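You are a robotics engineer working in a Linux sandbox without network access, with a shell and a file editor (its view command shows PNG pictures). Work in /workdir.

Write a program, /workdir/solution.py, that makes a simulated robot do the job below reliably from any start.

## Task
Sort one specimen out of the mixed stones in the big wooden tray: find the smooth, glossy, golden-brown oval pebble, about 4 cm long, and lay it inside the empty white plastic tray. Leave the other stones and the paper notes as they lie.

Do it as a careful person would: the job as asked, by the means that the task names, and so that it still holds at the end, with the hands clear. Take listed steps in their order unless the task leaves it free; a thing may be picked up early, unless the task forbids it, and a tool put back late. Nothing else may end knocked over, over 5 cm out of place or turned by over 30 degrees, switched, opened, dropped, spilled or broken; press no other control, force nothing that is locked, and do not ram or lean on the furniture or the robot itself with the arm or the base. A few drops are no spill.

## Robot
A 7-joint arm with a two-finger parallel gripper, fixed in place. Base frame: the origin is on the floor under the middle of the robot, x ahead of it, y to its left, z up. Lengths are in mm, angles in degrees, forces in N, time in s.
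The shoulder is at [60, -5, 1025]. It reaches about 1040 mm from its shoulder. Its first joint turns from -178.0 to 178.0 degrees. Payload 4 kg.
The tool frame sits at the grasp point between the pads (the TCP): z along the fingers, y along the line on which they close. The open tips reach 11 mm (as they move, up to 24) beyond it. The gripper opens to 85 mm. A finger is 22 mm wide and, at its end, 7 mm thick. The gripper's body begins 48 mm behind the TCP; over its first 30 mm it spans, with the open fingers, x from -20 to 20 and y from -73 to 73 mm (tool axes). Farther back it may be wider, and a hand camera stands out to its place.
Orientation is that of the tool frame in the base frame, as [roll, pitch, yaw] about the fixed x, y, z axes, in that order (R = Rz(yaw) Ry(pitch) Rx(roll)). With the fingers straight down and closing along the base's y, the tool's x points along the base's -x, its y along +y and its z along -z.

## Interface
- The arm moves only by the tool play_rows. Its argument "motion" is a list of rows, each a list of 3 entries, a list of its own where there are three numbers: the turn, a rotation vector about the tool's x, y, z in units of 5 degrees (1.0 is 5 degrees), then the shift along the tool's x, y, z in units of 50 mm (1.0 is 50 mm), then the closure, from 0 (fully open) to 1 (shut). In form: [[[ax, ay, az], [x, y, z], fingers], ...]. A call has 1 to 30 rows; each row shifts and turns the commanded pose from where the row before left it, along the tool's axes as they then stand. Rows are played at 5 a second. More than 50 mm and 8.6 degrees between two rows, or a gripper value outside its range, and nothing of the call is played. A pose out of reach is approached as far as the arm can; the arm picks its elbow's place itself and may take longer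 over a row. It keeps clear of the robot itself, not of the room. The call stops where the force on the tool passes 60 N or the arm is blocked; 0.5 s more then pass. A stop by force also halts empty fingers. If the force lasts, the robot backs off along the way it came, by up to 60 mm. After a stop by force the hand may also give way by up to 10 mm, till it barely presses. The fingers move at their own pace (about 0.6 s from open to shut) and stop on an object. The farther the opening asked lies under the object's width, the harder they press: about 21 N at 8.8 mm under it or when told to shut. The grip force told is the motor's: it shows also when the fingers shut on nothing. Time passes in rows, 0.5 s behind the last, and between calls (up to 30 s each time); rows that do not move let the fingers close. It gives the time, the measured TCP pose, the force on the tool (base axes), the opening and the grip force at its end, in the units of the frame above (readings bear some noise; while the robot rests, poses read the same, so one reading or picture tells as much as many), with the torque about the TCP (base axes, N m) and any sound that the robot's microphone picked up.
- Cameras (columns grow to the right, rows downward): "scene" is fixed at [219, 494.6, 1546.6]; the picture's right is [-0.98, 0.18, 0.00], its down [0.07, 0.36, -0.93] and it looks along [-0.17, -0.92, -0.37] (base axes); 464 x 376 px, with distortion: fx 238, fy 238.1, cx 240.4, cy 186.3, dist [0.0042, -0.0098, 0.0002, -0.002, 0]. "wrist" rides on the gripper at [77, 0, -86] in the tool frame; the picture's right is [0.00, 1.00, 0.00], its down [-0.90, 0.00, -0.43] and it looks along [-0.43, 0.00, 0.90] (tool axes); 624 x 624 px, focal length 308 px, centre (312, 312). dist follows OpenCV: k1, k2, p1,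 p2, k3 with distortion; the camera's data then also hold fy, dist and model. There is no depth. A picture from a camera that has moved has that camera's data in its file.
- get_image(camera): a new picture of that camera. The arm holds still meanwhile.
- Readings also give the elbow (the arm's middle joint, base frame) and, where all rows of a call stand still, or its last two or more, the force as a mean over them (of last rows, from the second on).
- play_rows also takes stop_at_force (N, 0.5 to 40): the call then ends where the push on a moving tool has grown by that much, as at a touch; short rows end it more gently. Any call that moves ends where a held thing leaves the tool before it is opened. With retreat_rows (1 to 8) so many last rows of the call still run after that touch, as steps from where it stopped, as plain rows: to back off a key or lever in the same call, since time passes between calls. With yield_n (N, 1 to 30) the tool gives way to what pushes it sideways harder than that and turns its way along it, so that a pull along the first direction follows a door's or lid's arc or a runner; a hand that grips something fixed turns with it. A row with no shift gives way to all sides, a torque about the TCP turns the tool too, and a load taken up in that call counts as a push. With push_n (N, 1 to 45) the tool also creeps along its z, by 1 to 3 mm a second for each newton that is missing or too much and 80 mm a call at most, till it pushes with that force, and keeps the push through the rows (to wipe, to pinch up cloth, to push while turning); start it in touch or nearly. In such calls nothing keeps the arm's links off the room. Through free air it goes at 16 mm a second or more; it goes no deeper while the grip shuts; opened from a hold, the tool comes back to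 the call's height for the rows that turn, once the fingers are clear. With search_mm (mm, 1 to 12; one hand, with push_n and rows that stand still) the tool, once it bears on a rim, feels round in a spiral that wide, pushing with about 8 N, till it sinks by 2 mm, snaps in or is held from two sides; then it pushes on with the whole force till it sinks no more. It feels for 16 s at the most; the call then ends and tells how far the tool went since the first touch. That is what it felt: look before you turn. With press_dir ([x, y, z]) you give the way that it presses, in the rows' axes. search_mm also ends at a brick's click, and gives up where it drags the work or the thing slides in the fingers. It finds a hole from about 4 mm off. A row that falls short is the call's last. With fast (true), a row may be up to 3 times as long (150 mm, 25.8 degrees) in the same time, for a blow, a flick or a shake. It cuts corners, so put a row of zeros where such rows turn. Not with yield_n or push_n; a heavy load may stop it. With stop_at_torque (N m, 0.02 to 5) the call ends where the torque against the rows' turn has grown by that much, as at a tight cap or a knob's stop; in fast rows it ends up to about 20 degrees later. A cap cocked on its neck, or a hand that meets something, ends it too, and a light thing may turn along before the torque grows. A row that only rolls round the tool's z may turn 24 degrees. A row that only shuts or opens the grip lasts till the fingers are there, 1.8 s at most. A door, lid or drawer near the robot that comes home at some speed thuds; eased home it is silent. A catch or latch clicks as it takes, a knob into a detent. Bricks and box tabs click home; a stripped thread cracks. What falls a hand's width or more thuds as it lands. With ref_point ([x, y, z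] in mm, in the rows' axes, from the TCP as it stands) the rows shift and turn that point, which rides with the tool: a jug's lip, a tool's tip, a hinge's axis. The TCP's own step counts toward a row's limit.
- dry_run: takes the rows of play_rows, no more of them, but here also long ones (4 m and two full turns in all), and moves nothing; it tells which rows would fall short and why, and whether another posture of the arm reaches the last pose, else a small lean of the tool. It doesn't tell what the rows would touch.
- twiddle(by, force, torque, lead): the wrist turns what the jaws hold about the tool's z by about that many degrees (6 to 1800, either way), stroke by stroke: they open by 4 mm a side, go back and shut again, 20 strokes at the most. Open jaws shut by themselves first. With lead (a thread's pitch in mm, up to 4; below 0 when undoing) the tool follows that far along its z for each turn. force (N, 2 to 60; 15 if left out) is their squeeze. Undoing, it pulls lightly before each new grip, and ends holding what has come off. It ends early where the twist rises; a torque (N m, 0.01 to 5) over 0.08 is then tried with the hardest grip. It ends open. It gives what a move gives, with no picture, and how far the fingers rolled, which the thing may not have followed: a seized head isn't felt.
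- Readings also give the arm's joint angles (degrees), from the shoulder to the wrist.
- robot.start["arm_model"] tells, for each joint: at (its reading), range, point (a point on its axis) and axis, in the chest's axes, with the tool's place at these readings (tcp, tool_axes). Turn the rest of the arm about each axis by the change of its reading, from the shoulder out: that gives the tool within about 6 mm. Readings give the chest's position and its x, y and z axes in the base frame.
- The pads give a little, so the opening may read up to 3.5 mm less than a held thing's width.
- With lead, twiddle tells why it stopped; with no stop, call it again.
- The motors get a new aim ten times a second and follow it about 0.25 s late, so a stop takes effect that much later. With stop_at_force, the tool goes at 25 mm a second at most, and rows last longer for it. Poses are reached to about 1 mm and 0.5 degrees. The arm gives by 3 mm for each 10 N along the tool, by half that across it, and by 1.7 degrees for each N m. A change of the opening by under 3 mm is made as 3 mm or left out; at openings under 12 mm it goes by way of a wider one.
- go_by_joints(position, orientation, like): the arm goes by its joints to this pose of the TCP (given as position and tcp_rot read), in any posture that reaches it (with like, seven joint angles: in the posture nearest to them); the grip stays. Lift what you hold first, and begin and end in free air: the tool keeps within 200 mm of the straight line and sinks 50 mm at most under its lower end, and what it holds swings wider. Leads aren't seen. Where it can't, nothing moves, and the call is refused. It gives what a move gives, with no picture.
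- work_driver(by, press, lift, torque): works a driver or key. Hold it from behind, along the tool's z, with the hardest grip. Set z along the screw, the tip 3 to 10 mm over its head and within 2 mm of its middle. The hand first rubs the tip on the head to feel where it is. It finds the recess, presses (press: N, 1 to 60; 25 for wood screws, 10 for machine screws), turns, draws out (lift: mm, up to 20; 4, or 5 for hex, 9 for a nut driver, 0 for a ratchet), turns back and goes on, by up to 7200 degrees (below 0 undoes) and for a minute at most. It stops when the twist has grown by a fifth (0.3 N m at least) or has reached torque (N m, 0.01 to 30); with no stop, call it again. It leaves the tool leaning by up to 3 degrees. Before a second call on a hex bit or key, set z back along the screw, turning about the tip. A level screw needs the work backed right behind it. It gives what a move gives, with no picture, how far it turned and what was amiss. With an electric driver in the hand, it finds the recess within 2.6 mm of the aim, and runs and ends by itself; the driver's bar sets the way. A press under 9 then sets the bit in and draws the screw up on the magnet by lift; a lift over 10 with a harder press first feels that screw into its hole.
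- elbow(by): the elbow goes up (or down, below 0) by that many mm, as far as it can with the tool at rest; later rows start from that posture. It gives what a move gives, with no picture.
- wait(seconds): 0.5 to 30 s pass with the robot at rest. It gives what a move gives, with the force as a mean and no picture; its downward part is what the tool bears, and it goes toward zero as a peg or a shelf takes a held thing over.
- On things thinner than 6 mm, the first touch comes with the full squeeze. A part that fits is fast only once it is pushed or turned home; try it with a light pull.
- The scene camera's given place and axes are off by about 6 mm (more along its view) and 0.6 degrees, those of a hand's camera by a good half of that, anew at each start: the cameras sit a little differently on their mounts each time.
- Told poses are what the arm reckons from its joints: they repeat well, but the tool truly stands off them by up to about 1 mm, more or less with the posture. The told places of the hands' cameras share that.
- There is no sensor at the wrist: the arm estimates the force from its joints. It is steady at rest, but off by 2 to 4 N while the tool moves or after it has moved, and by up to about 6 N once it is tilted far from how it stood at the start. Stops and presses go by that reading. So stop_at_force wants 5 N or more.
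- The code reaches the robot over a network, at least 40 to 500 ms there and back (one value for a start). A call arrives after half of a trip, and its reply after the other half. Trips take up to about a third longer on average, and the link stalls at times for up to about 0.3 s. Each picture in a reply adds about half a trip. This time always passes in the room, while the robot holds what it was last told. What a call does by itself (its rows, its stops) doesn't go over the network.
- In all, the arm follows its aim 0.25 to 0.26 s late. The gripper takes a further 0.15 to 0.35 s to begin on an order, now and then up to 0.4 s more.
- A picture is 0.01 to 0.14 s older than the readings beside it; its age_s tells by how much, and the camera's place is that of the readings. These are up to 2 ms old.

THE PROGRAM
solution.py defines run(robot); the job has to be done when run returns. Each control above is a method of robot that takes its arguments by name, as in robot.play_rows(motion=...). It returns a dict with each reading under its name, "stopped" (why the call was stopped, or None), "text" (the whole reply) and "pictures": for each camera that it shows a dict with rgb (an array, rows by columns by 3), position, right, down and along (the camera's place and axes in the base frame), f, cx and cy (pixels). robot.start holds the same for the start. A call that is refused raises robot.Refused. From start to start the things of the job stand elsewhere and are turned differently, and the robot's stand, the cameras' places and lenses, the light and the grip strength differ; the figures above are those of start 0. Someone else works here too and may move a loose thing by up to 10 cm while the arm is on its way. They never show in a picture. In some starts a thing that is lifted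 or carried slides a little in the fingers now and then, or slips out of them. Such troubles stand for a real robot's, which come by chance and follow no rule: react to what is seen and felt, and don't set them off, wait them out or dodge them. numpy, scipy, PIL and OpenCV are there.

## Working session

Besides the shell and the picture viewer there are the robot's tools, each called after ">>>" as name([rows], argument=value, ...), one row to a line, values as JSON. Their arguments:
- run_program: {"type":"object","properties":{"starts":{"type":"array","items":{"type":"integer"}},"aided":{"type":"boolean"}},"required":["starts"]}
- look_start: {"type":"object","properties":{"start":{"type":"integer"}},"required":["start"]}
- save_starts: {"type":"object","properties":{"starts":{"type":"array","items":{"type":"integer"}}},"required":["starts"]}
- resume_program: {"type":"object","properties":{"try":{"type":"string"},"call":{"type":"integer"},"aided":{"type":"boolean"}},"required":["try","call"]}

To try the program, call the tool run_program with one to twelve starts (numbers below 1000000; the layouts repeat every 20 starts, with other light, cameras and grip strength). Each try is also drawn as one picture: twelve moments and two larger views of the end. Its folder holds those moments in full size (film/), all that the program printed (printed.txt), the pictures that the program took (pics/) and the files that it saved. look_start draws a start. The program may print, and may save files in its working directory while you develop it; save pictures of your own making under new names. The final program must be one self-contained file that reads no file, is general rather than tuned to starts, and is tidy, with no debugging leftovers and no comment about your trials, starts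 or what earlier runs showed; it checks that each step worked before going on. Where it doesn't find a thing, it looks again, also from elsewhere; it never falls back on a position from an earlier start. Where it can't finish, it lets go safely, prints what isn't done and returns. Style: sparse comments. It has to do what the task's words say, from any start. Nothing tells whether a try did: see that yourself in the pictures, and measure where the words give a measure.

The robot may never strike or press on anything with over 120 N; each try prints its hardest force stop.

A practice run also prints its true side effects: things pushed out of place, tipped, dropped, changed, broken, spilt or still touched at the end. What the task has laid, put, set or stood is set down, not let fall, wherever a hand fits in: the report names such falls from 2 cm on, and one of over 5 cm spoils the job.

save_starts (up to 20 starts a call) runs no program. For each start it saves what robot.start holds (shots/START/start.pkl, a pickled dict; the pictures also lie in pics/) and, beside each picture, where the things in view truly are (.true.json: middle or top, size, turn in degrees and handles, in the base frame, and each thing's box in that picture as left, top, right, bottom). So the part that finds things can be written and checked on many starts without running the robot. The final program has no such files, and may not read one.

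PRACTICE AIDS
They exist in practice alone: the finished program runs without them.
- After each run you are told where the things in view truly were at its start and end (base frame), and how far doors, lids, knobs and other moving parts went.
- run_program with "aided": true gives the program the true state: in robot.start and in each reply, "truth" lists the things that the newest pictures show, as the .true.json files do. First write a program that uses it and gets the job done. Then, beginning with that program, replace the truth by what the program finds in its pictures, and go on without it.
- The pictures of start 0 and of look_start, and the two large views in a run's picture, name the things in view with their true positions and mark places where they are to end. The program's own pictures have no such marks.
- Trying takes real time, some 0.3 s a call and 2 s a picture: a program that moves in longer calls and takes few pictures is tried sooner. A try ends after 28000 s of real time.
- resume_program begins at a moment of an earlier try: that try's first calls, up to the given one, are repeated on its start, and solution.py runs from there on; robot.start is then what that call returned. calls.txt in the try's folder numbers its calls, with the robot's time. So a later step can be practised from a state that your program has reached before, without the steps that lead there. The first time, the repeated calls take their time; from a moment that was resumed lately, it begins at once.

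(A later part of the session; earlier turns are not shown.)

View /workdir/v/m.png

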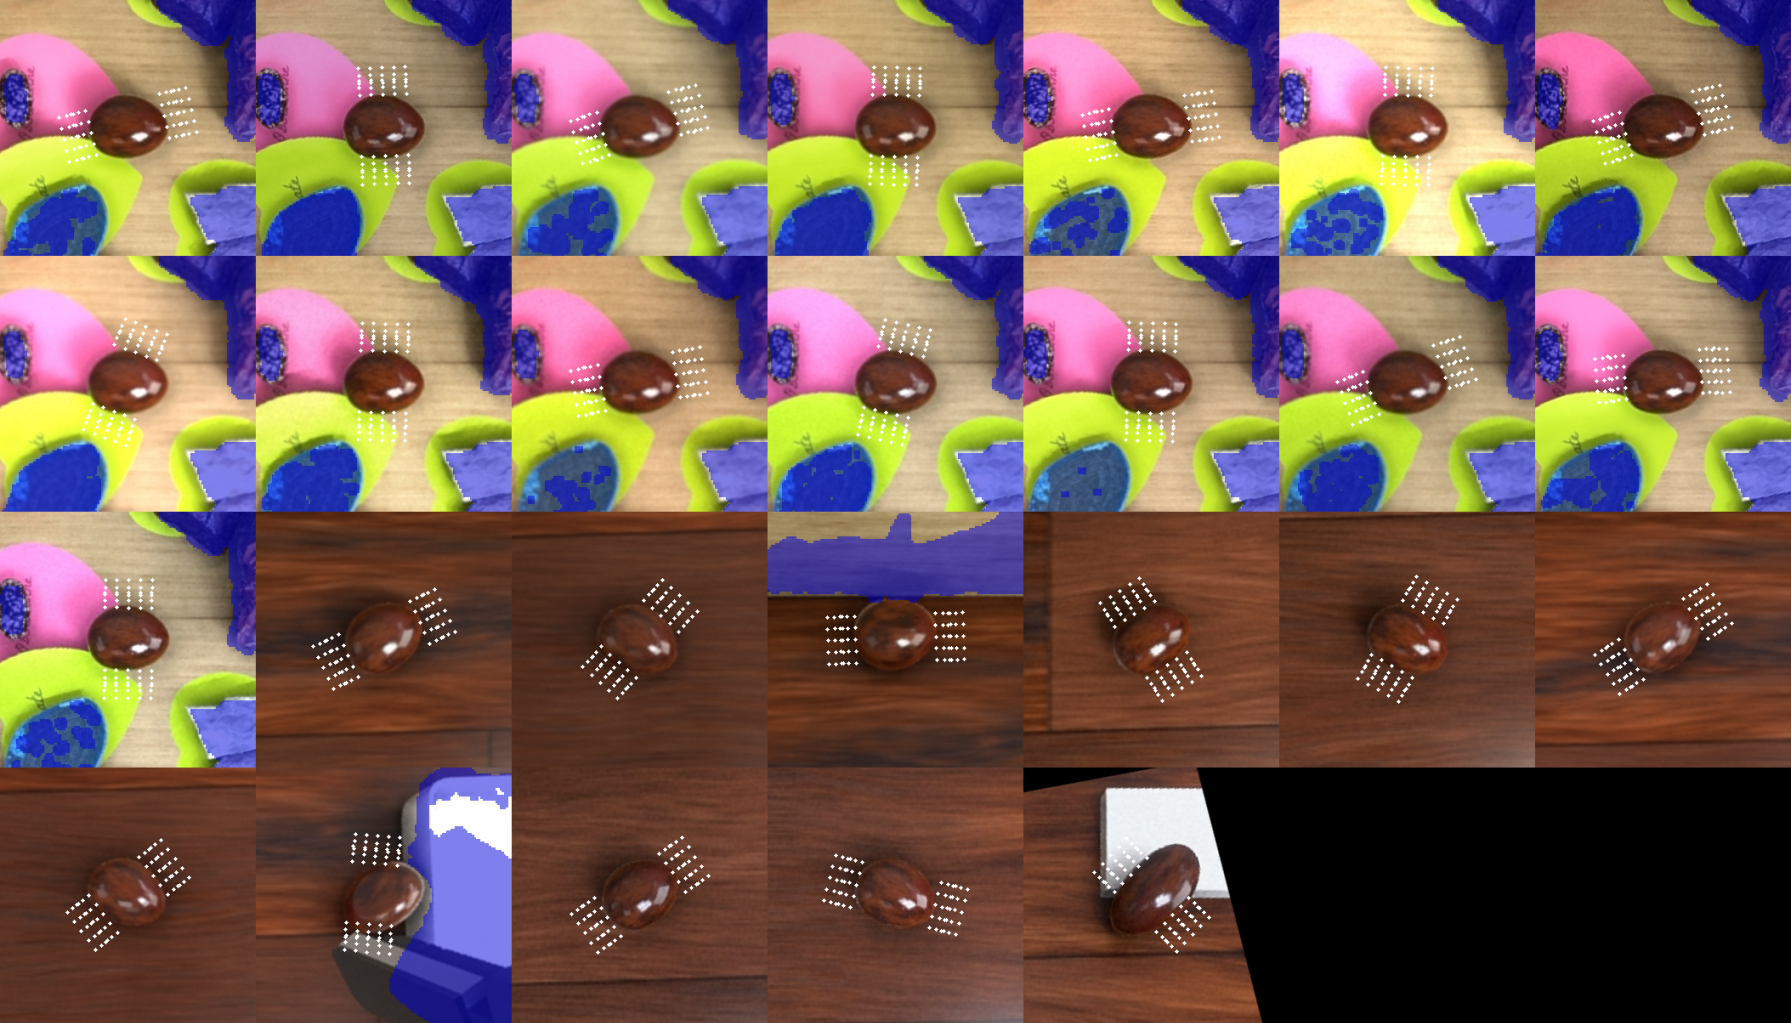

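```bash
cd /workdir && wc -l solution.py && sed -n 1,420p solution.py
```

```text
726 solution.py
"""Picks the glossy amber pebble out of the wooden tray and lays it in the white plastic tray (mm, degrees)."""
import itertools
from collections import namedtuple

import cv2
import numpy as np
from scipy import ndimage, optimize
from scipy.spatial.transform import Rotation

SHOULDER = np.array([60.0, -5.0, 1025.0])
WRIST_TO_TCP = 309.5
WRIST_REACH = (320.0, 722.0)
CAMERA = np.array([77.0, 0.0, -86.0])
CAMERA_DOWN_LEAN = 25.5
OPEN = 85.0
UP = np.array([0.0, 0.0, 1.0])

BENCH = 800.0
CARRY_HEIGHT = 105.0
HOVER = 40.0
PEBBLE_RADII = np.array([19.0, 15.0, 11.5])
TRAY_HALF = np.array([100.0, 75.0])
TRAY_RIM, TRAY_FLOOR = 25.0, 4.0

Pebble = namedtuple("Pebble", "centre shape")
Tray = namedtuple("Tray", "centre yaw")
Grasp = namedtuple("Grasp", "position rot opening width")


class Failure(Exception):
    pass


# Geometry

def unit(v):
    return v / np.linalg.norm(v, axis=-1, keepdims=True)


def heading(angle):
    return np.array([np.cos(np.radians(angle)), np.sin(np.radians(angle)), 0.0])


def polar(point):
    x, y = point[:2] - SHOULDER[:2]
    return np.hypot(x, y), np.degrees(np.arctan2(y, x))


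def from_polar(radius, angle, z):
    return SHOULDER * [1, 1, 0] + radius * heading(angle) + z * UP


def tool_rot(yaw, lean, roll=0.0):
    """Fingers down, the camera on the side that `yaw` names, and the tips leaning out to that side."""
    angles = np.stack(np.broadcast_arrays(180.0 + roll, -lean, yaw), -1)
    return Rotation.from_euler("xyz", angles, degrees=True).as_matrix()


def wrist_distance(position, rot):
    return np.linalg.norm(position - WRIST_TO_TCP * rot[..., 2] - SHOULDER, axis=-1)


def tip_reach(gap):
    return 24 - 51.3 * (1 - np.sqrt(1 - ((gap / 2 - 4.6) / 57) ** 2))


def in_tray(point, tray):
    offset = point - tray.centre
    return np.all(np.abs([offset @ heading(tray.yaw), offset @ heading(tray.yaw + 90)]) < TRAY_HALF - 3)


# Cameras

def hand_mask(shape, gap):
    inward = (OPEN - gap) * 1.45
    finger = np.array([[-88, 520], [-88, 345], [-140, 345], [-192, 415]]) + [inward, 0]
    parts = [np.vstack([finger, [[-312, 440], [-312, 624], [0, 624], [0, 495], [-88, 495]]])]
    if gap < 40:
        parts.append(np.array([[0, 305], [-65, 305], [-65, 520], [0, 520]]))
    mask = np.zeros(shape[:2], np.uint8)
    for part, side in itertools.product(parts, (1, -1)):
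        cv2.fillPoly(mask, [np.int32(part * [side, 1] + [312, 0])], 1)
    return mask > 0


class View:
    """A picture with its camera; `mount` corrects the told pose by a shift and a turn in the camera's axes."""

    def __init__(self, pic, gap=None, mount=np.zeros(6)):
        self.rgb = np.ascontiguousarray(pic["rgb"])
        self.focal = np.array([pic["f"], pic.get("fy", pic["f"])], float)
        self.middle = np.array([pic["cx"], pic["cy"]], float) - 0.5
        axes = np.column_stack([pic["right"], pic["down"], pic["along"]])
        self.told = np.array(pic["position"], float), Rotation.from_matrix(axes).as_matrix()
        self.pos, self.axes = self.corrected(mount)
        self.free = np.ones(self.rgb.shape[:2], bool) if gap is None else ~hand_mask(self.rgb.shape, gap)

    def corrected(self, mount):
        pos, axes = self.told
        return pos + axes @ mount[:3], axes @ Rotation.from_rotvec(mount[3:], degrees=True).as_matrix()

    def project(self, points):
        q = (points - self.pos) @ self.axes
        return q[..., :2] / np.maximum(q[..., 2:], 1e-3) * self.focal + self.middle

    def local_rays(self, pixels):
        q = (pixels - self.middle) / self.focal
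        return unit(np.concatenate([q, np.ones_like(q[..., :1])], -1))

    def on_plane(self, pixels, z):
        rays = self.local_rays(pixels) @ self.axes.T
        return self.pos + rays * (z - self.pos[2]) / np.minimum(rays[..., 2:], -1e-3)

    def sample(self, points):
        """The colours at a grid of points, and which of them are really seen."""
        px = np.float32(np.clip(self.project(points), -9, 9999))
        rgb, seen = (cv2.remap(image, px, None, cv2.INTER_LINEAR) for image in (self.rgb, np.float32(self.free)))
        return rgb, seen > 0.99


def level_grid(centre, half, cell):
    steps = np.arange(-half, half + cell / 2, cell)
    return centre + np.dstack([*np.meshgrid(steps, steps), np.zeros((len(steps),) * 2)])


def epipolar_error(pose_a, pose_b, rays_a, rays_b):
    normal = unit(np.cross(pose_b[0] - pose_a[0], rays_a @ pose_a[1].T))
    return np.sum(normal * (rays_b @ pose_b[1].T), 1)


def shared_features(views):
    sift, pairs = cv2.SIFT_create(2000, contrastThreshold=0.02), []
    found = [sift.detectAndCompute(cv2.cvtColor(v.rgb, cv2.COLOR_RGB2GRAY), np.uint8(v.free)) for v in views]
    for (a, (keys_a, marks_a)), (b, (keys_b, marks_b)) in itertools.combinations(zip(views, found), 2):
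        if min(len(keys_a), len(keys_b)) < 10:
            continue
        good = [m for m, n in cv2.BFMatcher().knnMatch(marks_a, marks_b, 2) if m.distance < 0.7 * n.distance]
        if len(good) < 10:
            continue
        rays_a = a.local_rays(np.array([keys_a[m.queryIdx].pt for m in good]) - 0.25)
        rays_b = b.local_rays(np.array([keys_b[m.trainIdx].pt for m in good]) - 0.25)
        keep = np.abs(epipolar_error((a.pos, a.axes), (b.pos, b.axes), rays_a, rays_b)) < 0.04
        pairs.append((a, b, rays_a[keep], rays_b[keep]))
    return pairs


def calibrate(views, mount):
    """Refines the camera's mount and, by a little, each view's pose from the features that the views share."""
    pairs = shared_features(views)
    if sum(len(pair[2]) for pair in pairs) < 150:
        return mount
    spread = np.repeat([[1.0, 0.1] if mount.any() else [3.5, 0.35]] + [[0.25, 0.04]] * len(views), 3, axis=1)

    def poses(x):
        common, *own = x.reshape(-1, 6) * spread
        return {v: v.corrected(mount + common + d) for v, d in zip(views, own)}

    def residuals(x):
        pose = poses(x)
        error = 600 * np.concatenate([epipolar_error(pose[a], pose[b], ra, rb) for a, b, ra, rb in pairs])
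        return np.r_[np.sign(error) * np.sqrt(np.log1p(error ** 2)), x]

    x = optimize.least_squares(residuals, np.zeros(spread.size), max_nfev=40).x
    for view, pose in poses(x).items():
        view.pos, view.axes = pose
    return mount + x[:6] * spread[0]


# Finding things

def channels(rgb):
    return np.moveaxis(np.float32(rgb) + 2, -1, 0)


def is_amber(rgb):
    r, g, b = channels(rgb)
    return (r > 1.35 * g) & (r > 1.45 * b) & (b < 1.25 * g) & (g < 115)


def is_pink(rgb):
    r, g, b = channels(rgb)
    return (r > 1.4 * g) & (b > 1.15 * g) & (r > 1.1 * b) & (r > 100)


def is_note(rgb):
    r, g, b = channels(rgb)
    return is_pink(rgb) | ((g > 1.8 * b) & (g > 0.95 * r) & (g > 70))


def whiteness(rgb, seen):
    r, g, b = channels(rgb)
    low, high = np.minimum(np.minimum(r, g), b), np.maximum(np.maximum(r, g), b)
    level = max(np.percentile(low[seen], 99), 120) if seen.any() else 255
    return np.clip((low / level - 0.3) / 0.3, 0, 1) * np.clip((low / high - 0.65) / 0.12, 0, 1)


def spot_notes(view):
    """Roughly where the pink paper notes, and so the stones, lie."""
    rows, cols = np.nonzero(is_pink(view.rgb))
    points = view.on_plane(np.column_stack([cols, rows]), BENCH + 20)
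    points = points[np.linalg.norm(points - SHOULDER, axis=1) < 1400]
    return np.median(points, 0) if len(points) >= 4 else None


def spot_tray(view, around, half):
    """The best white rectangle of the tray's size with a darker border, if there is one."""
    cell = 4.0
    grid = level_grid(np.r_[around[:2], BENCH + TRAY_RIM], half + 150, cell)
    rgb, seen = view.sample(grid)
    white = np.float32(whiteness(rgb, seen) * seen)
    offsets = level_grid(np.zeros(3), 148, cell)
    best, tray = 0.0, None
    for yaw in range(0, 180, 6):
        outside = (np.abs(offsets @ np.array([heading(yaw), heading(yaw + 90)]).T) - TRAY_HALF).max(-1)
        means, shares = [], []
        for part in (outside < -2, (outside > 4) & (outside < 20)):
            kernel = np.float32(part / part.sum())
            total, share = (cv2.filter2D(image, -1, kernel, borderType=cv2.BORDER_CONSTANT)
                            for image in (white, np.float32(seen)))
            means.append(total / np.maximum(share, 1e-3))
            shares.append(share)
        valid = (means[0] > 0.85) & (means[1] < 0.35) & (shares[0] > 0.35) & (shares[1] > 0.25)
        score = (means[0] - means[1] + 0.05 * shares[0]) * valid
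        if score.max() > best:
            best, tray = score.max(), Tray(grid.reshape(-1, 3)[score.argmax()], yaw)
    return tray


def edge_tensor(rgb, sigma):
    """Colour edges against the local brightness: the cosine and sine of twice their angle, and their power."""
    image = cv2.GaussianBlur(np.float32(rgb), (0, 0), sigma)
    level = cv2.GaussianBlur(image, (0, 0), 3) + 25
    gx, gy = (cv2.Scharr(image, -1, dx, 1 - dx) / 32 / level for dx in (1, 0))
    return np.dstack([(gx * gx - gy * gy).sum(2), (2 * gx * gy).sum(2), (gx * gx + gy * gy).sum(2)])


def oval_kernels():
    x, y = np.meshgrid(*[np.arange(-25.0, 26)] * 2)
    for (a, b), yaw in itertools.product([(18.3, 14.5), (18.3, 12.0), (20.0, 16.5)], range(0, 180, 30)):
        c, s, _ = heading(yaw)
        u, v = x * c + y * s, y * c - x * s
        ring = np.exp(-0.5 * ((np.hypot(u / a, v / b) - 1) * np.sqrt(a * b) / 1.1) ** 2)
        normal = np.arctan2(v / b ** 2, u / a ** 2) + np.radians(yaw)
        yield yaw, [np.float32(ring * wave(2 * normal) / ring.sum()) for wave in (np.cos, np.sin)]


def spot_pebbles(view, around, half):
    """Smooth, glossy amber ovals of the pebble's size on the level of `around`: (score, point, yaw), best first."""
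    grid = level_grid(around, half + 25, 1.0)
    rgb, seen = view.sample(grid)
    tensor = edge_tensor(rgb, 0.7)
    edges = tensor[..., :2] / (tensor[..., 2:] + 0.02 ** 2) * cv2.erode(np.uint8(seen), np.ones((5, 5)))[..., None]
    yaws, kernels = zip(*oval_kernels())
    response = np.array([sum(cv2.filter2D(edges[..., k], -1, kernel[k]) for k in range(2)) for kernel in kernels])
    disc = np.hypot(*np.mgrid[-11:12, -11:12]) <= 11
    amber = cv2.filter2D(np.float32(is_amber(rgb) & seen), -1, np.float32(disc / disc.sum()))
    oval = response.max(0) * (amber > 0.55)
    peaks = (oval == ndimage.maximum_filter(oval, 25)) & (oval > 0.3)
    found = []
    for i, j in np.argwhere(peaks[25:-25, 25:-25]) + 25:
        patch = np.s_[i - 11:i + 12, j - 11:j + 12]
        green = np.float32(rgb[patch][..., 1][disc])
        glint = (green.max() + 20) / (np.median(green) + 20)
        roughness = np.percentile(np.sqrt(tensor[patch][..., 2][disc]), 40)
        score = (oval[i, j] + 0.15 * np.clip(glint - 1.4, 0, 1.5)
                 - 6 * max(roughness - 0.11, 0) - max(0.72 - amber[i, j], 0))
        if score > 0.56:
            found.append((score, grid[i, j], yaws[response[:, i, j].argmax()]))
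    return sorted(found, key=lambda spot: -spot[0])


def triangulate(views, points):
    """The point nearest to the views' lines of sight through `points`, and its widest miss."""
    rays = [unit(p - v.pos) for v, p in zip(views, points)]
    across = [np.eye(3) - np.outer(ray, ray) for ray in rays]
    point = np.linalg.solve(sum(across), sum(a @ v.pos for a, v in zip(across, views)))
    return point, max(np.linalg.norm(a @ (point - v.pos)) for a, v in zip(across, views))


def outline(view, pebble):
    eye = np.linalg.solve(pebble.shape, view.pos - pebble.centre)
    across = unit(np.cross(eye, [1.0, 0.3, 0.0]))
    t = np.linspace(0, 2 * np.pi, 64, endpoint=False)[:, None]
    circle = np.cos(t) * across + np.sin(t) * unit(np.cross(eye, across))
    ring = eye / (eye @ eye) + np.sqrt(1 - 1 / (eye @ eye)) * circle
    return view.project(pebble.centre + ring @ pebble.shape.T)


def edge_support(tensor, pixels):
    tx, ty = unit(np.roll(pixels, -1, 0) - np.roll(pixels, 1, 0)).T
    cos, sin = (ndimage.map_coordinates(tensor[..., k], pixels[:, ::-1].T, order=1) for k in range(2))
    return np.log1p(np.maximum((ty ** 2 - tx ** 2) * cos - 2 * tx * ty * sin, 0) / 0.03 ** 2).mean()


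def fit_outlines(views, model, stiffness):
    """The pebble `model(x)` whose outlines lie best on the views' edges; `stiffness` holds x near zero."""
    def cost(x, tensors):
        pebble = model(x)
        return stiffness @ x ** 2 - np.mean([edge_support(t, outline(v, pebble)) for v, t in zip(views, tensors)])

    x = np.zeros(len(stiffness))
    for sigma in (1.4, 0.7):
        tensors = [edge_tensor(v.rgb, sigma) * v.free[..., None] for v in views]
        x = optimize.minimize(cost, x, (tensors,), method="BFGS", options={"eps": 0.02, "maxiter": 40}).x
    return model(x)


def fit_pebble(views, centre, yaw):
    def model(x):
        turn = Rotation.from_euler("xyz", 10 * x[3:6] + [0, 0, yaw], degrees=True).as_matrix()
        return Pebble(centre + x[:3], turn * (PEBBLE_RADII + x[6:]))

    return fit_outlines(views, model, np.array([0.01, 0.01, 0.01, 0.03, 0.06, 0.002, 0.03, 0.03, 0.1]))


# Planning the grasp

def stereo_points(a, b, z_low, z_high):
    """Dense points from two views, by way of two parallel cameras that look down across their baseline."""
    base = np.linalg.norm(b.pos - a.pos)
    x = (b.pos - a.pos) / base
    y = unit(np.cross(-UP, x))
    axes = np.column_stack([x, y, np.cross(x, y)])
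    focal, half = 330.0, 320
    least = int(0.85 * focal * base / (a.pos[2] - z_low))
    count = 16 * int(np.ceil((focal * base / (a.pos[2] - z_high) - least) / 16))
    u, v = np.meshgrid(np.arange(-half - count, half), np.arange(-half, half))
    rays = np.dstack([u / focal, v / focal, np.ones(u.shape)])
    images, seen = zip(a.sample(a.pos + rays @ axes.T), b.sample(b.pos + (rays - [least / focal, 0, 0]) @ axes.T))
    seen = [cv2.erode(np.uint8(s), np.ones((7, 7))) > 0 for s in seen]
    matcher = cv2.StereoSGBM_create(0, count, 5, P1=500, P2=3000, disp12MaxDiff=1, preFilterCap=31, uniquenessRatio=12,
                                    speckleWindowSize=120, speckleRange=1, mode=cv2.STEREO_SGBM_MODE_HH)
    disparity = matcher.compute(*images) / 16.0
    row, col = np.nonzero((disparity > 0) & seen[0])
    keep = seen[1][row, np.int32(col - disparity[row, col])]
    row, col = row[keep], col[keep]
    return a.pos + (rays[row, col] * (focal * base / (disparity[row, col] + least))[:, None]) @ axes.T


class Relief:
    """The heights of what lies around the pebble, on a 1 mm grid: solid things and paper apart."""
    HALF = 130

    def __init__(self, views, pebble):
        grid = level_grid(pebble.centre, self.HALF, 1.0)
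        self.corner = grid[0, 0, :2]
        layers = [np.full(grid.shape[:2], -np.inf)]
        for a, b in itertools.combinations(views, 2):
            if 35 < np.linalg.norm(a.pos - b.pos) < 95:
                points = stereo_points(a, b, pebble.centre[2] - 35, pebble.centre[2] + 85)
                points = points[np.abs(points - pebble.centre)[:, :2].max(1) < self.HALF]
                layers.append(layers[0].copy())
                np.maximum.at(layers[-1], self.cells(points), points[:, 2] - 1)
        votes = np.isfinite(layers).sum(0)
        height = np.take_along_axis(np.sort(layers, 0)[::-1], votes[None] // 2, 0)[0]

        spread = pebble.shape @ pebble.shape.T
        floor, top = pebble.centre[2] + np.sqrt(spread[2, 2]) * np.array([-1, 1])
        offsets = (grid - pebble.centre)[..., :2]
        footprint = np.sum(offsets @ np.linalg.inv(spread[:2, :2]) * offsets, -1) < 1.3 ** 2
        own = footprint & (height < top + 6)
        height[own] = floor
        nearest = ndimage.distance_transform_edt((votes < 2) & ~own, return_distances=False, return_indices=True)
        height = ndimage.median_filter(np.maximum(height[tuple(nearest)], floor), 3)

        grid[..., 2] = height
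        notes = sum(is_note(rgb) & seen for rgb, seen in (v.sample(grid) for v in views)) >= 2
        paper = ndimage.binary_dilation(notes, iterations=3) & (height < floor + 18)
        solid = np.where(paper, floor, height)
        self.paper = np.where(paper, ndimage.median_filter(height, 5), floor)
        self.solid = ndimage.maximum_filter(solid, 3)
        self.nearby = ndimage.maximum_filter(solid, 9)

    def cells(self, points):
        cell = np.clip(np.int32(points[..., :2] - self.corner + 0.5), 0, 2 * self.HALF)
        return cell[..., 1], cell[..., 0]


def hand_points(opening, width):
    """Points on the hand's underside in the tool's axes, one set for each grasp; the first 60 are the fingertips."""
    across = np.linspace(-1, 1, 5)
    tips = [(11 * x, t, 0) for x in across for t in (0, 3.5, 7)]
    shafts = [(half * x, t, back) for back, half, thick in [(8, 11, 7), (17, 11, 12), (28, 13, 20), (42, 18, 28)]
              for x in across for t in (0, thick / 2, thick)]
    body = [(half * x, y, z) for z, half in [(-48, 20), (-80, 38)] for x in (-1, 0, 1) for y in np.linspace(-70, 70, 15)]
    body += [(x, y, -66) for x in (55, 70, 85, 100) for y in (-25, 0, 25)]
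    sets = []
    for part, gap in [(tips, opening), (tips, width), (shafts, opening)]:
        x, t, back = np.array(part, float).T
        for side in (1, -1):
            sets.append(np.stack(np.broadcast_arrays(x, side * (gap[:, None] / 2 + t), tip_reach(gap)[:, None] - back), -1))
    return np.concatenate(sets + [np.tile(body, (len(width), 1, 1))], 1)


def plan_grasp(pebble, relief):
    """The deepest, most central pinch within reach that keeps clear of the neighbours."""
    turn, lean, roll = (a.ravel() for a in np.mgrid[-90:91:7.5, -24:46:3, -12:13:3])
    rot = tool_rot(polar(pebble.centre)[1] + turn, lean, roll)
    keep = wrist_distance(pebble.centre - 16 * rot[..., 2] + HOVER * UP, rot) < WRIST_REACH[1]
    keep &= wrist_distance(pebble.centre - 16 * rot[..., 2], rot) > WRIST_REACH[0]
    if not keep.any():
        return None
    turn, lean, roll, rot = turn[keep], lean[keep], roll[keep], rot[keep]

    spread = rot.transpose(0, 2, 1) @ pebble.shape @ pebble.shape.T @ rot
    width = 2 * np.sqrt(spread[:, 1, 1])
    off_x, _, off_z = np.abs(spread[:, 1] / (width[:, None] / 2)).T
    opening = width + 12
    hand = hand_points(opening, width - 1) @ rot.transpose(0, 2, 1)
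    posture = (0.02 * np.abs(lean) + 0.05 * np.abs(roll) + 0.004 * np.abs(turn)
               + 0.02 * width + 0.03 * (off_x ** 2 + off_z ** 2))

    best, grasp = np.inf, None
    for side in (-4, -2, 0, 2, 4):
        # Each hand is lowered along its fingers until the tips are just clear of the ground under the pebble.
        base = pebble.centre + side * rot[..., 0]
        lowest = base[:, 2] + hand[:, :60, 2].min(1)
        sink = (lowest - relief.solid[relief.HALF, relief.HALF] - 2.2) / -rot[:, 2, 2]
        for raised in (0, 1.5, 3, 5):
            position = base + (sink - raised)[:, None] * rot[..., 2]
```

```bash
cd /workdir && sed -n 420,1000p solution.py
```

```text
            position = base + (sink - raised)[:, None] * rot[..., 2]
            depth = sink - raised + tip_reach(width) - off_z
            points = position[:, None] + hand
            cells, z = relief.cells(points), points[..., 2]
            intrusion = (relief.solid[cells] - z).max(1)
            brushing = np.maximum(relief.paper[cells] - z, 0)[:, :60].mean(1)
            cost = (posture + 0.1 * np.maximum(9 - depth, 0) ** 2 + 0.06 * (abs(side) + off_x) ** 2 + 1.5 * brushing
                    + 1.5 * np.maximum(intrusion + 1, 0) + 0.2 * np.clip((relief.nearby[cells] - z).max(1), 0, 10))
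            cost[(intrusion > 1) | (depth < 2.5)] = np.inf
            i = cost.argmin()
            if cost[i] < best:
                best, grasp = cost[i], Grasp(position[i], rot[i], opening[i], width[i])
                plan_grasp.info = dict(cost=cost[i], turn=turn[i], lean=lean[i], roll=roll[i], side=side, raised=raised, depth=depth[i], offx=off_x[i], intr=intrusion[i], brush=brushing[i], width=width[i])  # DBG
    return grasp


# The arm

class Arm:
    def __init__(self, robot):
        self.robot, self.state = robot, robot.start
        self.closure = 0.0
        self.mount = np.zeros(6)

    @property
    def position(self):
        return np.array(self.state["position"], float)

    @property
    def rot(self):
        return Rotation.from_euler("xyz", self.state["tcp_rot"], degrees=True).as_matrix()

    @property
    def holding(self):
        return self.closure == 1.0 and 17 < self.state["finger_gap"] < 43

    def move(self, position, rot, step=35.0, **options):
        """Goes to a pose, swinging round the robot's stand on long ways; tells whether nothing stopped it."""
        start, start_rot = self.position, self.rot
        turn = Rotation.from_matrix(start_rot.T @ rot).as_rotvec(degrees=True)
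        (r0, a0), (r1, a1) = polar(start), polar(position)
        swing = (a1 - a0 + 180) % 360 - 180
        length = np.linalg.norm([r1 - r0, np.radians(swing) * max(r0, r1), position[2] - start[2]])
        count = int(max(np.ceil(length / step), np.ceil(np.linalg.norm(turn) / 7), 1))
        shares = np.linspace(0, 1, count + 1)
        path = [from_polar(r0 + s * (r1 - r0), a0 + s * swing, start[2] + s * (position[2] - start[2])) for s in shares]
        rows = []
        for share, shift in zip(shares, np.diff(path, axis=0)):
            axes = start_rot @ Rotation.from_rotvec(turn * share, degrees=True).as_matrix()
            rows.append([(turn / count / 5).tolist(), (shift @ axes / 50).tolist(), self.closure])
        for first in range(0, count, 30):
            self.state = self.robot.play_rows(motion=rows[first:first + 30], **options)
            if self.state["stopped"]:
                return False
        return True

    def rise(self, z, step=25.0):
        """Goes up to at least `z`, drawing in towards the shoulder where the arm would run out of reach."""
        if self.position[2] >= z - 2:
            return True
        target = np.r_[self.position[:2], z]
        for _ in range(40):
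            if wrist_distance(target, self.rot) > WRIST_REACH[1]:
                target -= 4 * heading(polar(target)[1])
        return self.move(target, self.rot, step)

    def fingers(self, gap):
        self.closure = float(np.clip(1 - gap / OPEN, 0, 1))
        self.state = self.robot.play_rows(motion=[[[0, 0, 0], [0, 0, 0], self.closure]])

    def wait(self, seconds):
        self.state = self.robot.wait(seconds=seconds)

    def picture(self):
        pic = self.robot.get_image(camera="wrist")["pictures"]["wrist"]
        return View(pic, self.state["finger_gap"], self.mount)

    def look(self, point, height, back, aside=0.0, turn=0.0, lean=CAMERA_DOWN_LEAN):
        """A picture from `height` over `point`, `back` nearer to the robot; more slanted where reach is short."""
        angle = polar(point)[1]
        for slant in range(0, 50, 2):
            rot = tool_rot(angle + turn, min(lean + slant, 52))
            inward = back + height * np.tan(np.radians(slant))
            position = point + height * UP - inward * heading(angle) + aside * heading(angle + 90) - rot @ CAMERA
            if wrist_distance(position, rot) < WRIST_REACH[1] - 10:
                break
        while wrist_distance(position, rot) < WRIST_REACH[0] or polar(position)[0] < 250:
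            position += 10 * heading(angle)
        self.rise(min(position[2], BENCH + CARRY_HEIGHT))
        self.move(position, rot)
        return self.picture()


# The job

class Job:
    def __init__(self, robot):
        self.arm = Arm(robot)
        self.taken = None
        self.stones = self.find_stones()

    def find_stones(self):
        start = self.arm.robot.start
        for view in (View(start["pictures"]["scene"]), View(start["pictures"]["wrist"], OPEN)):
            spot = spot_notes(view)
            if spot is not None:
                return spot
        return from_polar(750, polar(self.arm.position)[1], BENCH)

    def search_spots(self, hint):
        """Places to look at: the likeliest one, then the whole bench within reach, the nearest first."""
        radius, angle = polar(hint)
        middle = polar(self.stones)[1]
        spots = [from_polar(r, middle + a, BENCH) for r in (480, 780) for a in range(-70, 71, 35)]
        first = from_polar(np.clip(radius, 430, 800), angle, BENCH)
        return [first] + sorted(spots, key=lambda spot: np.linalg.norm(spot - first))

    def find_tray(self, hint):
        for spot in self.search_spots(hint):
            tray = spot_tray(self.arm.look(spot, 440, 160), spot, 450)
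            if tray:
                return tray
        raise Failure("the white tray was not found")

    def find_pebble(self, hint):
        for spot in self.search_spots(hint):
            view = self.arm.look(spot, 390, 130)
            for _, point, _ in spot_pebbles(view, spot + 17 * UP, 400)[:3]:
                if polar(point)[0] < 1000:
                    measured = self.measure(point)
                    if measured:
                        return measured
        raise Failure("the pebble was not found within reach")

    def measure(self, point):
        """The pebble and its views, from four sides; it is looked at anew if it moves meanwhile."""
        arm = self.arm
        for _ in range(3):
            views = [arm.look(point, *pose) for pose in
                     [(210, 90, 0, 0, 42), (215, 40, -50, 30, 28), (215, 40, 50, -30, 28), (215, 5, 0, 0, 22)]]
            arm.mount = calibrate(views, arm.mount)
            sightings = [(v, *spots[0]) for v in views if (spots := spot_pebbles(v, point, 115))]
            if len(sightings) < 2:
                return None
            seeing, scores, points, yaws = zip(*sightings)
            centre, miss = triangulate(seeing, points)
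            log('measure', point, centre, miss, np.round(scores, 2), yaws, arm.mount)  # DBG
            if miss < 2.5 and np.linalg.norm(centre - point) < 35:
                return (fit_pebble(seeing, centre, yaws[-1]), views) if np.mean(scores) > 0.62 else None
            point = centre if miss < 2.5 else points[-1]
            arm.wait(2.0)
        return None

    def pick(self, pebble, grasp):
        """Takes the pebble up; tells whether it is in the hand."""
        arm = self.arm
        lift = unit(UP - (UP @ grasp.rot[:, 1]) * grasp.rot[:, 1])
        arm.closure = 1 - grasp.opening / OPEN
        above = grasp.position + (BENCH + CARRY_HEIGHT + 10 - grasp.position[2]) * UP
        while wrist_distance(above, grasp.rot) > WRIST_REACH[1]:
            above -= 3 * heading(polar(above)[1])
        if not (arm.move(above, grasp.rot) and arm.move(grasp.position + HOVER * lift, grasp.rot, 15)):
            return False

        view = arm.picture()
        spots = spot_pebbles(view, pebble.centre, 8)
        log('hover', [(round(s[0], 2), s[1] - pebble.centre) for s in spots])  # DBG
        if not spots or np.linalg.norm(spots[0][1] - pebble.centre) > 4.5:
            return False
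        now = fit_outlines([view], lambda x: pebble._replace(centre=pebble.centre + [*x, 0]), np.full(2, 0.01))
        goal = grasp.position + now.centre - pebble.centre

        arm.move(goal + 6 * lift, grasp.rot, 5, stop_at_force=6)
        if not arm.state["stopped"]:
            arm.move(goal, grasp.rot, 2, stop_at_force=5)
        log('down', now.centre, goal, arm.position - goal, arm.state['stopped'])  # DBG
        if arm.state["stopped"]:
            if np.linalg.norm(arm.position - goal) > 3:
                return False
            arm.move(arm.position + 2 * lift, grasp.rot)

        arm.fingers(0)
        log('grip', arm.state['finger_gap'], arm.state['gripper_force'], grasp.width)  # DBG
        if not arm.holding or abs(arm.state["finger_gap"] - grasp.width) > 8:
            arm.fingers(grasp.opening)
            return False
        self.taken = arm.position, arm.rot, now.centre - arm.position
        arm.move(arm.position + HOVER * lift, grasp.rot, 10)
        return arm.holding and arm.rise(BENCH + CARRY_HEIGHT + 15, 15) and arm.holding

    def placing_rot(self, tray):
        """The grasp's own lean, so that the pebble stays level, turned about the vertical as far as reach needs."""
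        _, rot, _ = self.taken
        yaw = np.degrees(np.arctan2(rot[1, 0], rot[0, 0]))
        outward = (polar(tray.centre)[1] - yaw + 180) % 360 - 180
        for turn in sorted(range(-120, 121, 10), key=abs):
            turned = Rotation.from_euler("z", turn, degrees=True).as_matrix() @ rot
            nearest = tray.centre - 50 * unit(turned[:, 0] * [1, 1, 0])
            if abs(turn - outward) < 110 and all(WRIST_REACH[0] < wrist_distance(p, turned) < WRIST_REACH[1]
                                                 for p in (tray.centre, nearest + CARRY_HEIGHT * UP)):
                return turned
        return tool_rot(polar(tray.centre)[1], 0.0)

    def set_down(self, position, rot):
        """Lowers the pebble till it bears, which should be at `position`, and lets go; tells whether it did."""
        arm = self.arm
        if arm.move(position + 12 * UP, rot, 5, stop_at_force=6):
            arm.move(position - 15 * UP, rot, 2.5, stop_at_force=5)
        log('set', position, arm.position - position, arm.state['stopped'], arm.state['finger_gap'])  # DBG
        if not (arm.holding and arm.state["stopped"] and arm.position[2] < position[2] + 12):
            return False
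        arm.fingers(arm.state["finger_gap"] + 14)
        arm.move(arm.position + HOVER * UP, rot, 10)
        return True

    def place(self, tray):
        """Carries the pebble to where the tray stands now and lays it down; gives the tray and whether it did."""
        arm = self.arm
        _, taken_rot, held = self.taken
        for _ in range(5):
            rot = self.placing_rot(tray)
            to_pebble = rot @ taken_rot.T @ held
            ahead = unit(rot[:, 0] * [1, 1, 0])
            arm.rise(BENCH + CARRY_HEIGHT + 15)
            if arm.holding:
                arm.move(np.r_[(tray.centre - to_pebble - 45 * ahead)[:2], BENCH + CARRY_HEIGHT + 15], rot, 25)
            if not arm.holding:
                break
            seen = spot_tray(arm.picture(), tray.centre, 120)
            log('carry', tray, seen, arm.state['finger_gap'])  # DBG
            if seen is None or np.linalg.norm(seen.centre - tray.centre) > 25:
                tray = seen or self.find_tray(tray.centre)
                continue
            tray = seen
            rest = np.r_[tray.centre[:2], BENCH + TRAY_FLOOR + PEBBLE_RADII[2]]
            arm.move(rest - to_pebble + HOVER * UP, rot, 15)
            if not arm.holding:
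                break
            rgb, visible = arm.picture().sample(level_grid(rest - PEBBLE_RADII[2] * UP, 42, 2.0))
            log('white', visible.mean(), whiteness(rgb, visible)[visible].mean())  # DBG
            if whiteness(rgb, visible)[visible].sum() >= 0.8 * visible.sum() and self.set_down(rest - to_pebble, rot):
                return tray, True
            if not arm.holding:
                break
        if arm.holding:
            raise Failure("the pebble could not be set down in the white tray")
        return tray, False

    def lies_in_tray(self, tray):
        for back in (60, 110):
            view = self.arm.look(np.r_[tray.centre[:2], BENCH], 330, back + 40)
            seen = spot_tray(view, tray.centre, 150)
            if seen:
                spots = spot_pebbles(view, np.r_[seen.centre[:2], BENCH + TRAY_FLOOR + PEBBLE_RADII[2]], 125)
                log('final', seen, spots)  # DBG
                if spots and in_tray(spots[0][1], seen):
                    return True
        return False

    def clear_hand(self):
        """Lets go, after putting a pebble that is still held back where it came from, and draws away upwards."""
        arm = self.arm
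        if arm.holding and self.taken:
            position, rot, _ = self.taken
            arm.rise(BENCH + CARRY_HEIGHT + 15)
            arm.move(np.r_[position[:2], arm.position[2]], rot, 25)
            arm.move(position + HOVER * UP, rot, 15)
            if not self.set_down(position, rot):
                arm.fingers(arm.state["finger_gap"] + 14)
        arm.rise(BENCH + CARRY_HEIGHT + 15)
        arm.fingers(OPEN)

    def do(self):
        tray = self.find_tray(from_polar(460, polar(self.stones)[1], BENCH))
        hint = self.stones
        for _ in range(6):
            pebble, views = self.find_pebble(hint)
            grasp = plan_grasp(pebble, Relief(views, pebble))
            log('plan', pebble.centre, {k: round(float(v), 1) for k, v in plan_grasp.info.items()} if grasp else None)  # DBG
            laid = False
            if grasp and self.pick(pebble, grasp):
                tray, laid = self.place(tray)
            hint = self.arm.position if grasp else pebble.centre
            self.clear_hand()
            if not laid:
                self.arm.wait(3.0)
            if (laid or (not grasp and in_tray(pebble.centre, tray))) and self.lies_in_tray(tray):
                return
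        raise Failure("the pebble could not be taken and carried safely")


def run(robot):
    job = Job(robot)
    try:
        job.do()
        print("The pebble lies in the white tray.")
    except (Failure, robot.Refused) as problem:
        print(f"Not done, the pebble is not known to lie in the white tray: {problem}")
        try:
            job.clear_hand()
        except robot.Refused as refusal:
            print(f"The hand could not be drawn clear: {refusal}")


def log(*a):  # DBG
    np.set_printoptions(precision=1, suppress=True, linewidth=200)  # DBG
    with open('log.txt', 'a') as f: print(*a, file=f)  # DBG
```

>>> run_program(starts=[100,101,102,105])

```text
start 100: the program ran to its end; ended at 61 s after 32 calls; force stops 0; side effects: none; picture: runs/007_start100/film.png
truly, at the start (base frame, mm): tumbled carnelian middle [331.0, -723.0, 820.0], turned -180.0 degrees; wash tray top [353.0, -362.0, 804.0], turned -57.0 degrees; porcelain streak plate middle [-20.0, -640.0, 803.0], turned -180.0 degrees; big amethyst cluster middle [177.0, -612.0, 829.0], turned -180.0 degrees; steel pin magnet middle [-140.0, -640.0, 813.0], turned -180.0 degrees; pale amethyst middle [159.0, -659.0, 829.0], turned 180.0 degrees; small dark amethyst middle [151.0, -683.0, 818.0], turned 180.0 degrees; long dark amethyst middle [209.0, -655.0, 824.0], turned -180.0 degrees
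truly, at the end (base frame, mm): tumbled carnelian middle [352.0, -363.0, 815.0], turned 180.0 degrees; wash tray top [353.0, -362.0, 804.0], turned -57.0 degrees; white plastic tray middle [353.0, -362.0, 812.0], turned -57.0 degrees; big amethyst cluster middle [177.0, -612.0, 829.0], turned -180.0 degrees; peach stilbite on basalt middle [332.0, -618.0, 820.0], turned -180.0 degrees; green stilbite note middle [334.0, -612.0, 808.0], its own corners [[364.0, -590.0, 808.0], [306.0, -589.0, 808.0], [317.0, -641.0, 808.0], [355.0, -638.0, 808.0]], 100% lying open; bismuth crystal middle [256.0, -622.0, 816.0], turned 180.0 degrees; green bismuth note middle [270.0, -624.0, 808.0], its own corners [[293.0, -601.0, 809.0], [251.0, -596.0, 808.0], [243.0, -648.0, 808.0], [298.0, -646.0, 808.0]], 100% lying open; red agate geode middle [405.0, -615.0, 819.0], turned 180.0 degrees; long dark amethyst middle [209.0, -655.0, 824.0], turned -180.0 degrees; narrow geode half middle [432.0, -626.0, 817.0], turned 180.0 degrees; alabaster slab middle [270.0, -659.0, 814.0], turned 180.0 degrees
The pebble lies in the white tray.

start 101: the program ran to its end; ended at 50 s after 32 calls; force stops 0; side effects: none; picture: runs/007_start101/film.png
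truly, at the start (base frame, mm): tumbled carnelian middle [281.0, -723.0, 820.0], turned -180.0 degrees; wash tray top [301.0, -347.0, 804.0], turned -165.0 degrees; white plastic tray middle [301.0, -347.0, 812.0], turned -165.0 degrees; peach stilbite on basalt middle [282.0, -618.0, 820.0], turned -180.0 degrees; bismuth crystal middle [206.0, -622.0, 816.0], turned 180.0 degrees; big amethyst cluster middle [127.0, -612.0, 829.0], turned -180.0 degrees; green stilbite note middle [284.0, -612.0, 808.0], its own corners [[314.0, -590.0, 808.0], [256.0, -589.0, 808.0], [267.0, -641.0, 808.0], [305.0, -638.0, 808.0]], 100% lying open; green bismuth note middle [220.0, -624.0, 808.0], its own corners [[243.0, -601.0, 809.0], [201.0, -596.0, 808.0], [193.0, -648.0, 808.0], [248.0, -646.0, 808.0]], 100% lying open; red agate geode middle [355.0, -615.0, 819.0], turned 180.0 degrees; long dark amethyst middle [159.0, -655.0, 824.0], turned -180.0 degrees; alabaster slab middle [220.0, -659.0, 814.0], turned 180.0 degrees; narrow geode half middle [382.0, -626.0, 817.0], turned 180.0 degrees; pale amethyst middle [109.0, -659.0, 829.0], turned 180.0 degrees; pink amethyst note middle [129.0, -651.0, 808.0], its own corners [[151.0, -626.0, 808.0], [102.0, -633.0, 808.0], [107.0, -672.0, 808.0], [149.0, -677.0, 808.0]], 100% lying open; green magnesite note middle [231.0, -673.0, 808.0], its own corners [[253.0, -643.0, 809.0], [206.0, -650.0, 808.0], [198.0, -690.0, 808.0], [257.0, -699.0, 808.0]], 100% lying open; blue agate slice middle [315.0, -664.0, 811.0], turned -180.0 degrees
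truly, at the end (base frame, mm): tumbled carnelian middle [300.0, -347.0, 815.0], turned 180.0 degrees; wash tray top [301.0, -347.0, 804.0], turned -165.0 degrees; white plastic tray middle [301.0, -347.0, 812.0], turned -165.0 degrees; peach stilbite on basalt middle [282.0, -618.0, 820.0], turned -180.0 degrees; green stilbite note middle [284.0, -612.0, 808.0], its own corners [[314.0, -590.0, 808.0], [256.0, -589.0, 808.0], [267.0, -641.0, 808.0], [305.0, -638.0, 808.0]], 100% lying open; big amethyst cluster middle [127.0, -612.0, 829.0], turned -180.0 degrees; bismuth crystal middle [206.0, -622.0, 816.0], turned 180.0 degrees; green bismuth note middle [220.0, -624.0, 808.0], its own corners [[243.0, -601.0, 809.0], [201.0, -596.0, 808.0], [193.0, -648.0, 808.0], [248.0, -646.0, 808.0]], 100% lying open; red agate geode middle [355.0, -615.0, 819.0], turned 180.0 degrees; narrow geode half middle [382.0, -626.0, 817.0], turned 180.0 degrees
The pebble lies in the white tray.

start 102: the program ran to its end; ended at 57 s after 32 calls; force stops 0; side effects: none; picture: runs/007_start102/film.png
truly, at the start (base frame, mm): tumbled carnelian middle [281.0, -774.0, 820.0], turned -180.0 degrees; wash tray top [158.0, -445.0, 804.0], turned 37.0 degrees; white plastic tray middle [158.0, -445.0, 812.0], turned 37.0 degrees; dark blue dyed geode half middle [449.0, -662.0, 817.0], turned 180.0 degrees; round desert rose middle [560.0, -655.0, 827.0], turned -180.0 degrees
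truly, at the end (base frame, mm): tumbled carnelian middle [157.0, -447.0, 815.0], turned 179.0 degrees; wash tray top [158.0, -445.0, 804.0], turned 37.0 degrees; white plastic tray middle [158.0, -445.0, 812.0], turned 37.0 degrees; big amethyst cluster middle [127.0, -662.0, 829.0], turned -180.0 degrees; bismuth crystal middle [206.0, -672.0, 816.0], turned 180.0 degrees; green bismuth note middle [220.0, -674.0, 808.0], its own corners [[243.0, -651.0, 809.0], [201.0, -646.0, 808.0], [193.0, -698.0, 808.0], [247.0, -696.0, 808.0]], 100% lying open; peach stilbite on basalt middle [282.0, -669.0, 820.0], turned 180.0 degrees; green stilbite note middle [284.0, -662.0, 808.0], its own corners [[314.0, -641.0, 808.0], [256.0, -639.0, 808.0], [266.0, -691.0, 808.0], [305.0, -688.0, 808.0]], 100% lying open; pale amethyst middle [109.0, -709.0, 829.0], turned 180.0 degrees; long dark amethyst middle [159.0, -705.0, 824.0], turned 180.0 degrees
The pebble lies in the white tray.

start 105: the program ran to its end; ended at 52 s after 32 calls; force stops 0; side effects: none; picture: runs/007_start105/film.png
truly, at the start (base frame, mm): tumbled carnelian middle [231.0, -724.0, 820.0], turned -180.0 degrees; wash tray top [365.0, -386.0, 804.0], turned -25.0 degrees; big amethyst cluster middle [77.0, -612.0, 829.0], turned -180.0 degrees; porcelain streak plate middle [-120.0, -640.0, 803.0], turned 180.0 degrees; steel pin magnet middle [-240.0, -640.0, 813.0], turned 180.0 degrees; pale amethyst middle [59.0, -659.0, 829.0], turned 180.0 degrees
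truly, at the end (base frame, mm): tumbled carnelian middle [360.0, -388.0, 815.0], turned -179.0 degrees; wash tray top [365.0, -386.0, 804.0], turned -25.0 degrees; white plastic tray middle [365.0, -386.0, 812.0], turned -25.0 degrees; red agate geode middle [305.0, -615.0, 819.0], turned 180.0 degrees; peach stilbite on basalt middle [232.0, -619.0, 820.0], turned 180.0 degrees; green stilbite note middle [234.0, -612.0, 808.0], its own corners [[264.0, -591.0, 808.0], [206.0, -589.0, 808.0], [216.0, -641.0, 808.0], [255.0, -638.0, 808.0]], 100% lying open; narrow geode half middle [332.0, -626.0, 817.0], turned 180.0 degrees; dark blue dyed geode half middle [399.0, -612.0, 817.0], turned 180.0 degrees; green bismuth note middle [170.0, -624.0, 808.0], its own corners [[193.0, -601.0, 809.0], [151.0, -596.0, 808.0], [143.0, -648.0, 808.0], [197.0, -646.0, 808.0]], 100% lying open; bismuth crystal middle [156.0, -622.0, 816.0], turned 180.0 degrees; pink geodes note middle [403.0, -626.0, 808.0], its own corners [[426.0, -596.0, 808.0], [377.0, -604.0, 808.0], [376.0, -647.0, 808.0], [426.0, -655.0, 808.0]], 100% lying open; teal dyed geode half middle [422.0, -637.0, 817.0], turned 180.0 degrees; small grey geode half middle [369.0, -654.0, 816.0], turned 180.0 degrees; big amethyst cluster middle [77.0, -612.0, 829.0], turned -180.0 degrees; blue agate slice middle [265.0, -665.0, 811.0], turned 180.0 degrees; wide pink geode half middle [331.0, -672.0, 822.0], turned 180.0 degrees
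The pebble lies in the white tray.
```

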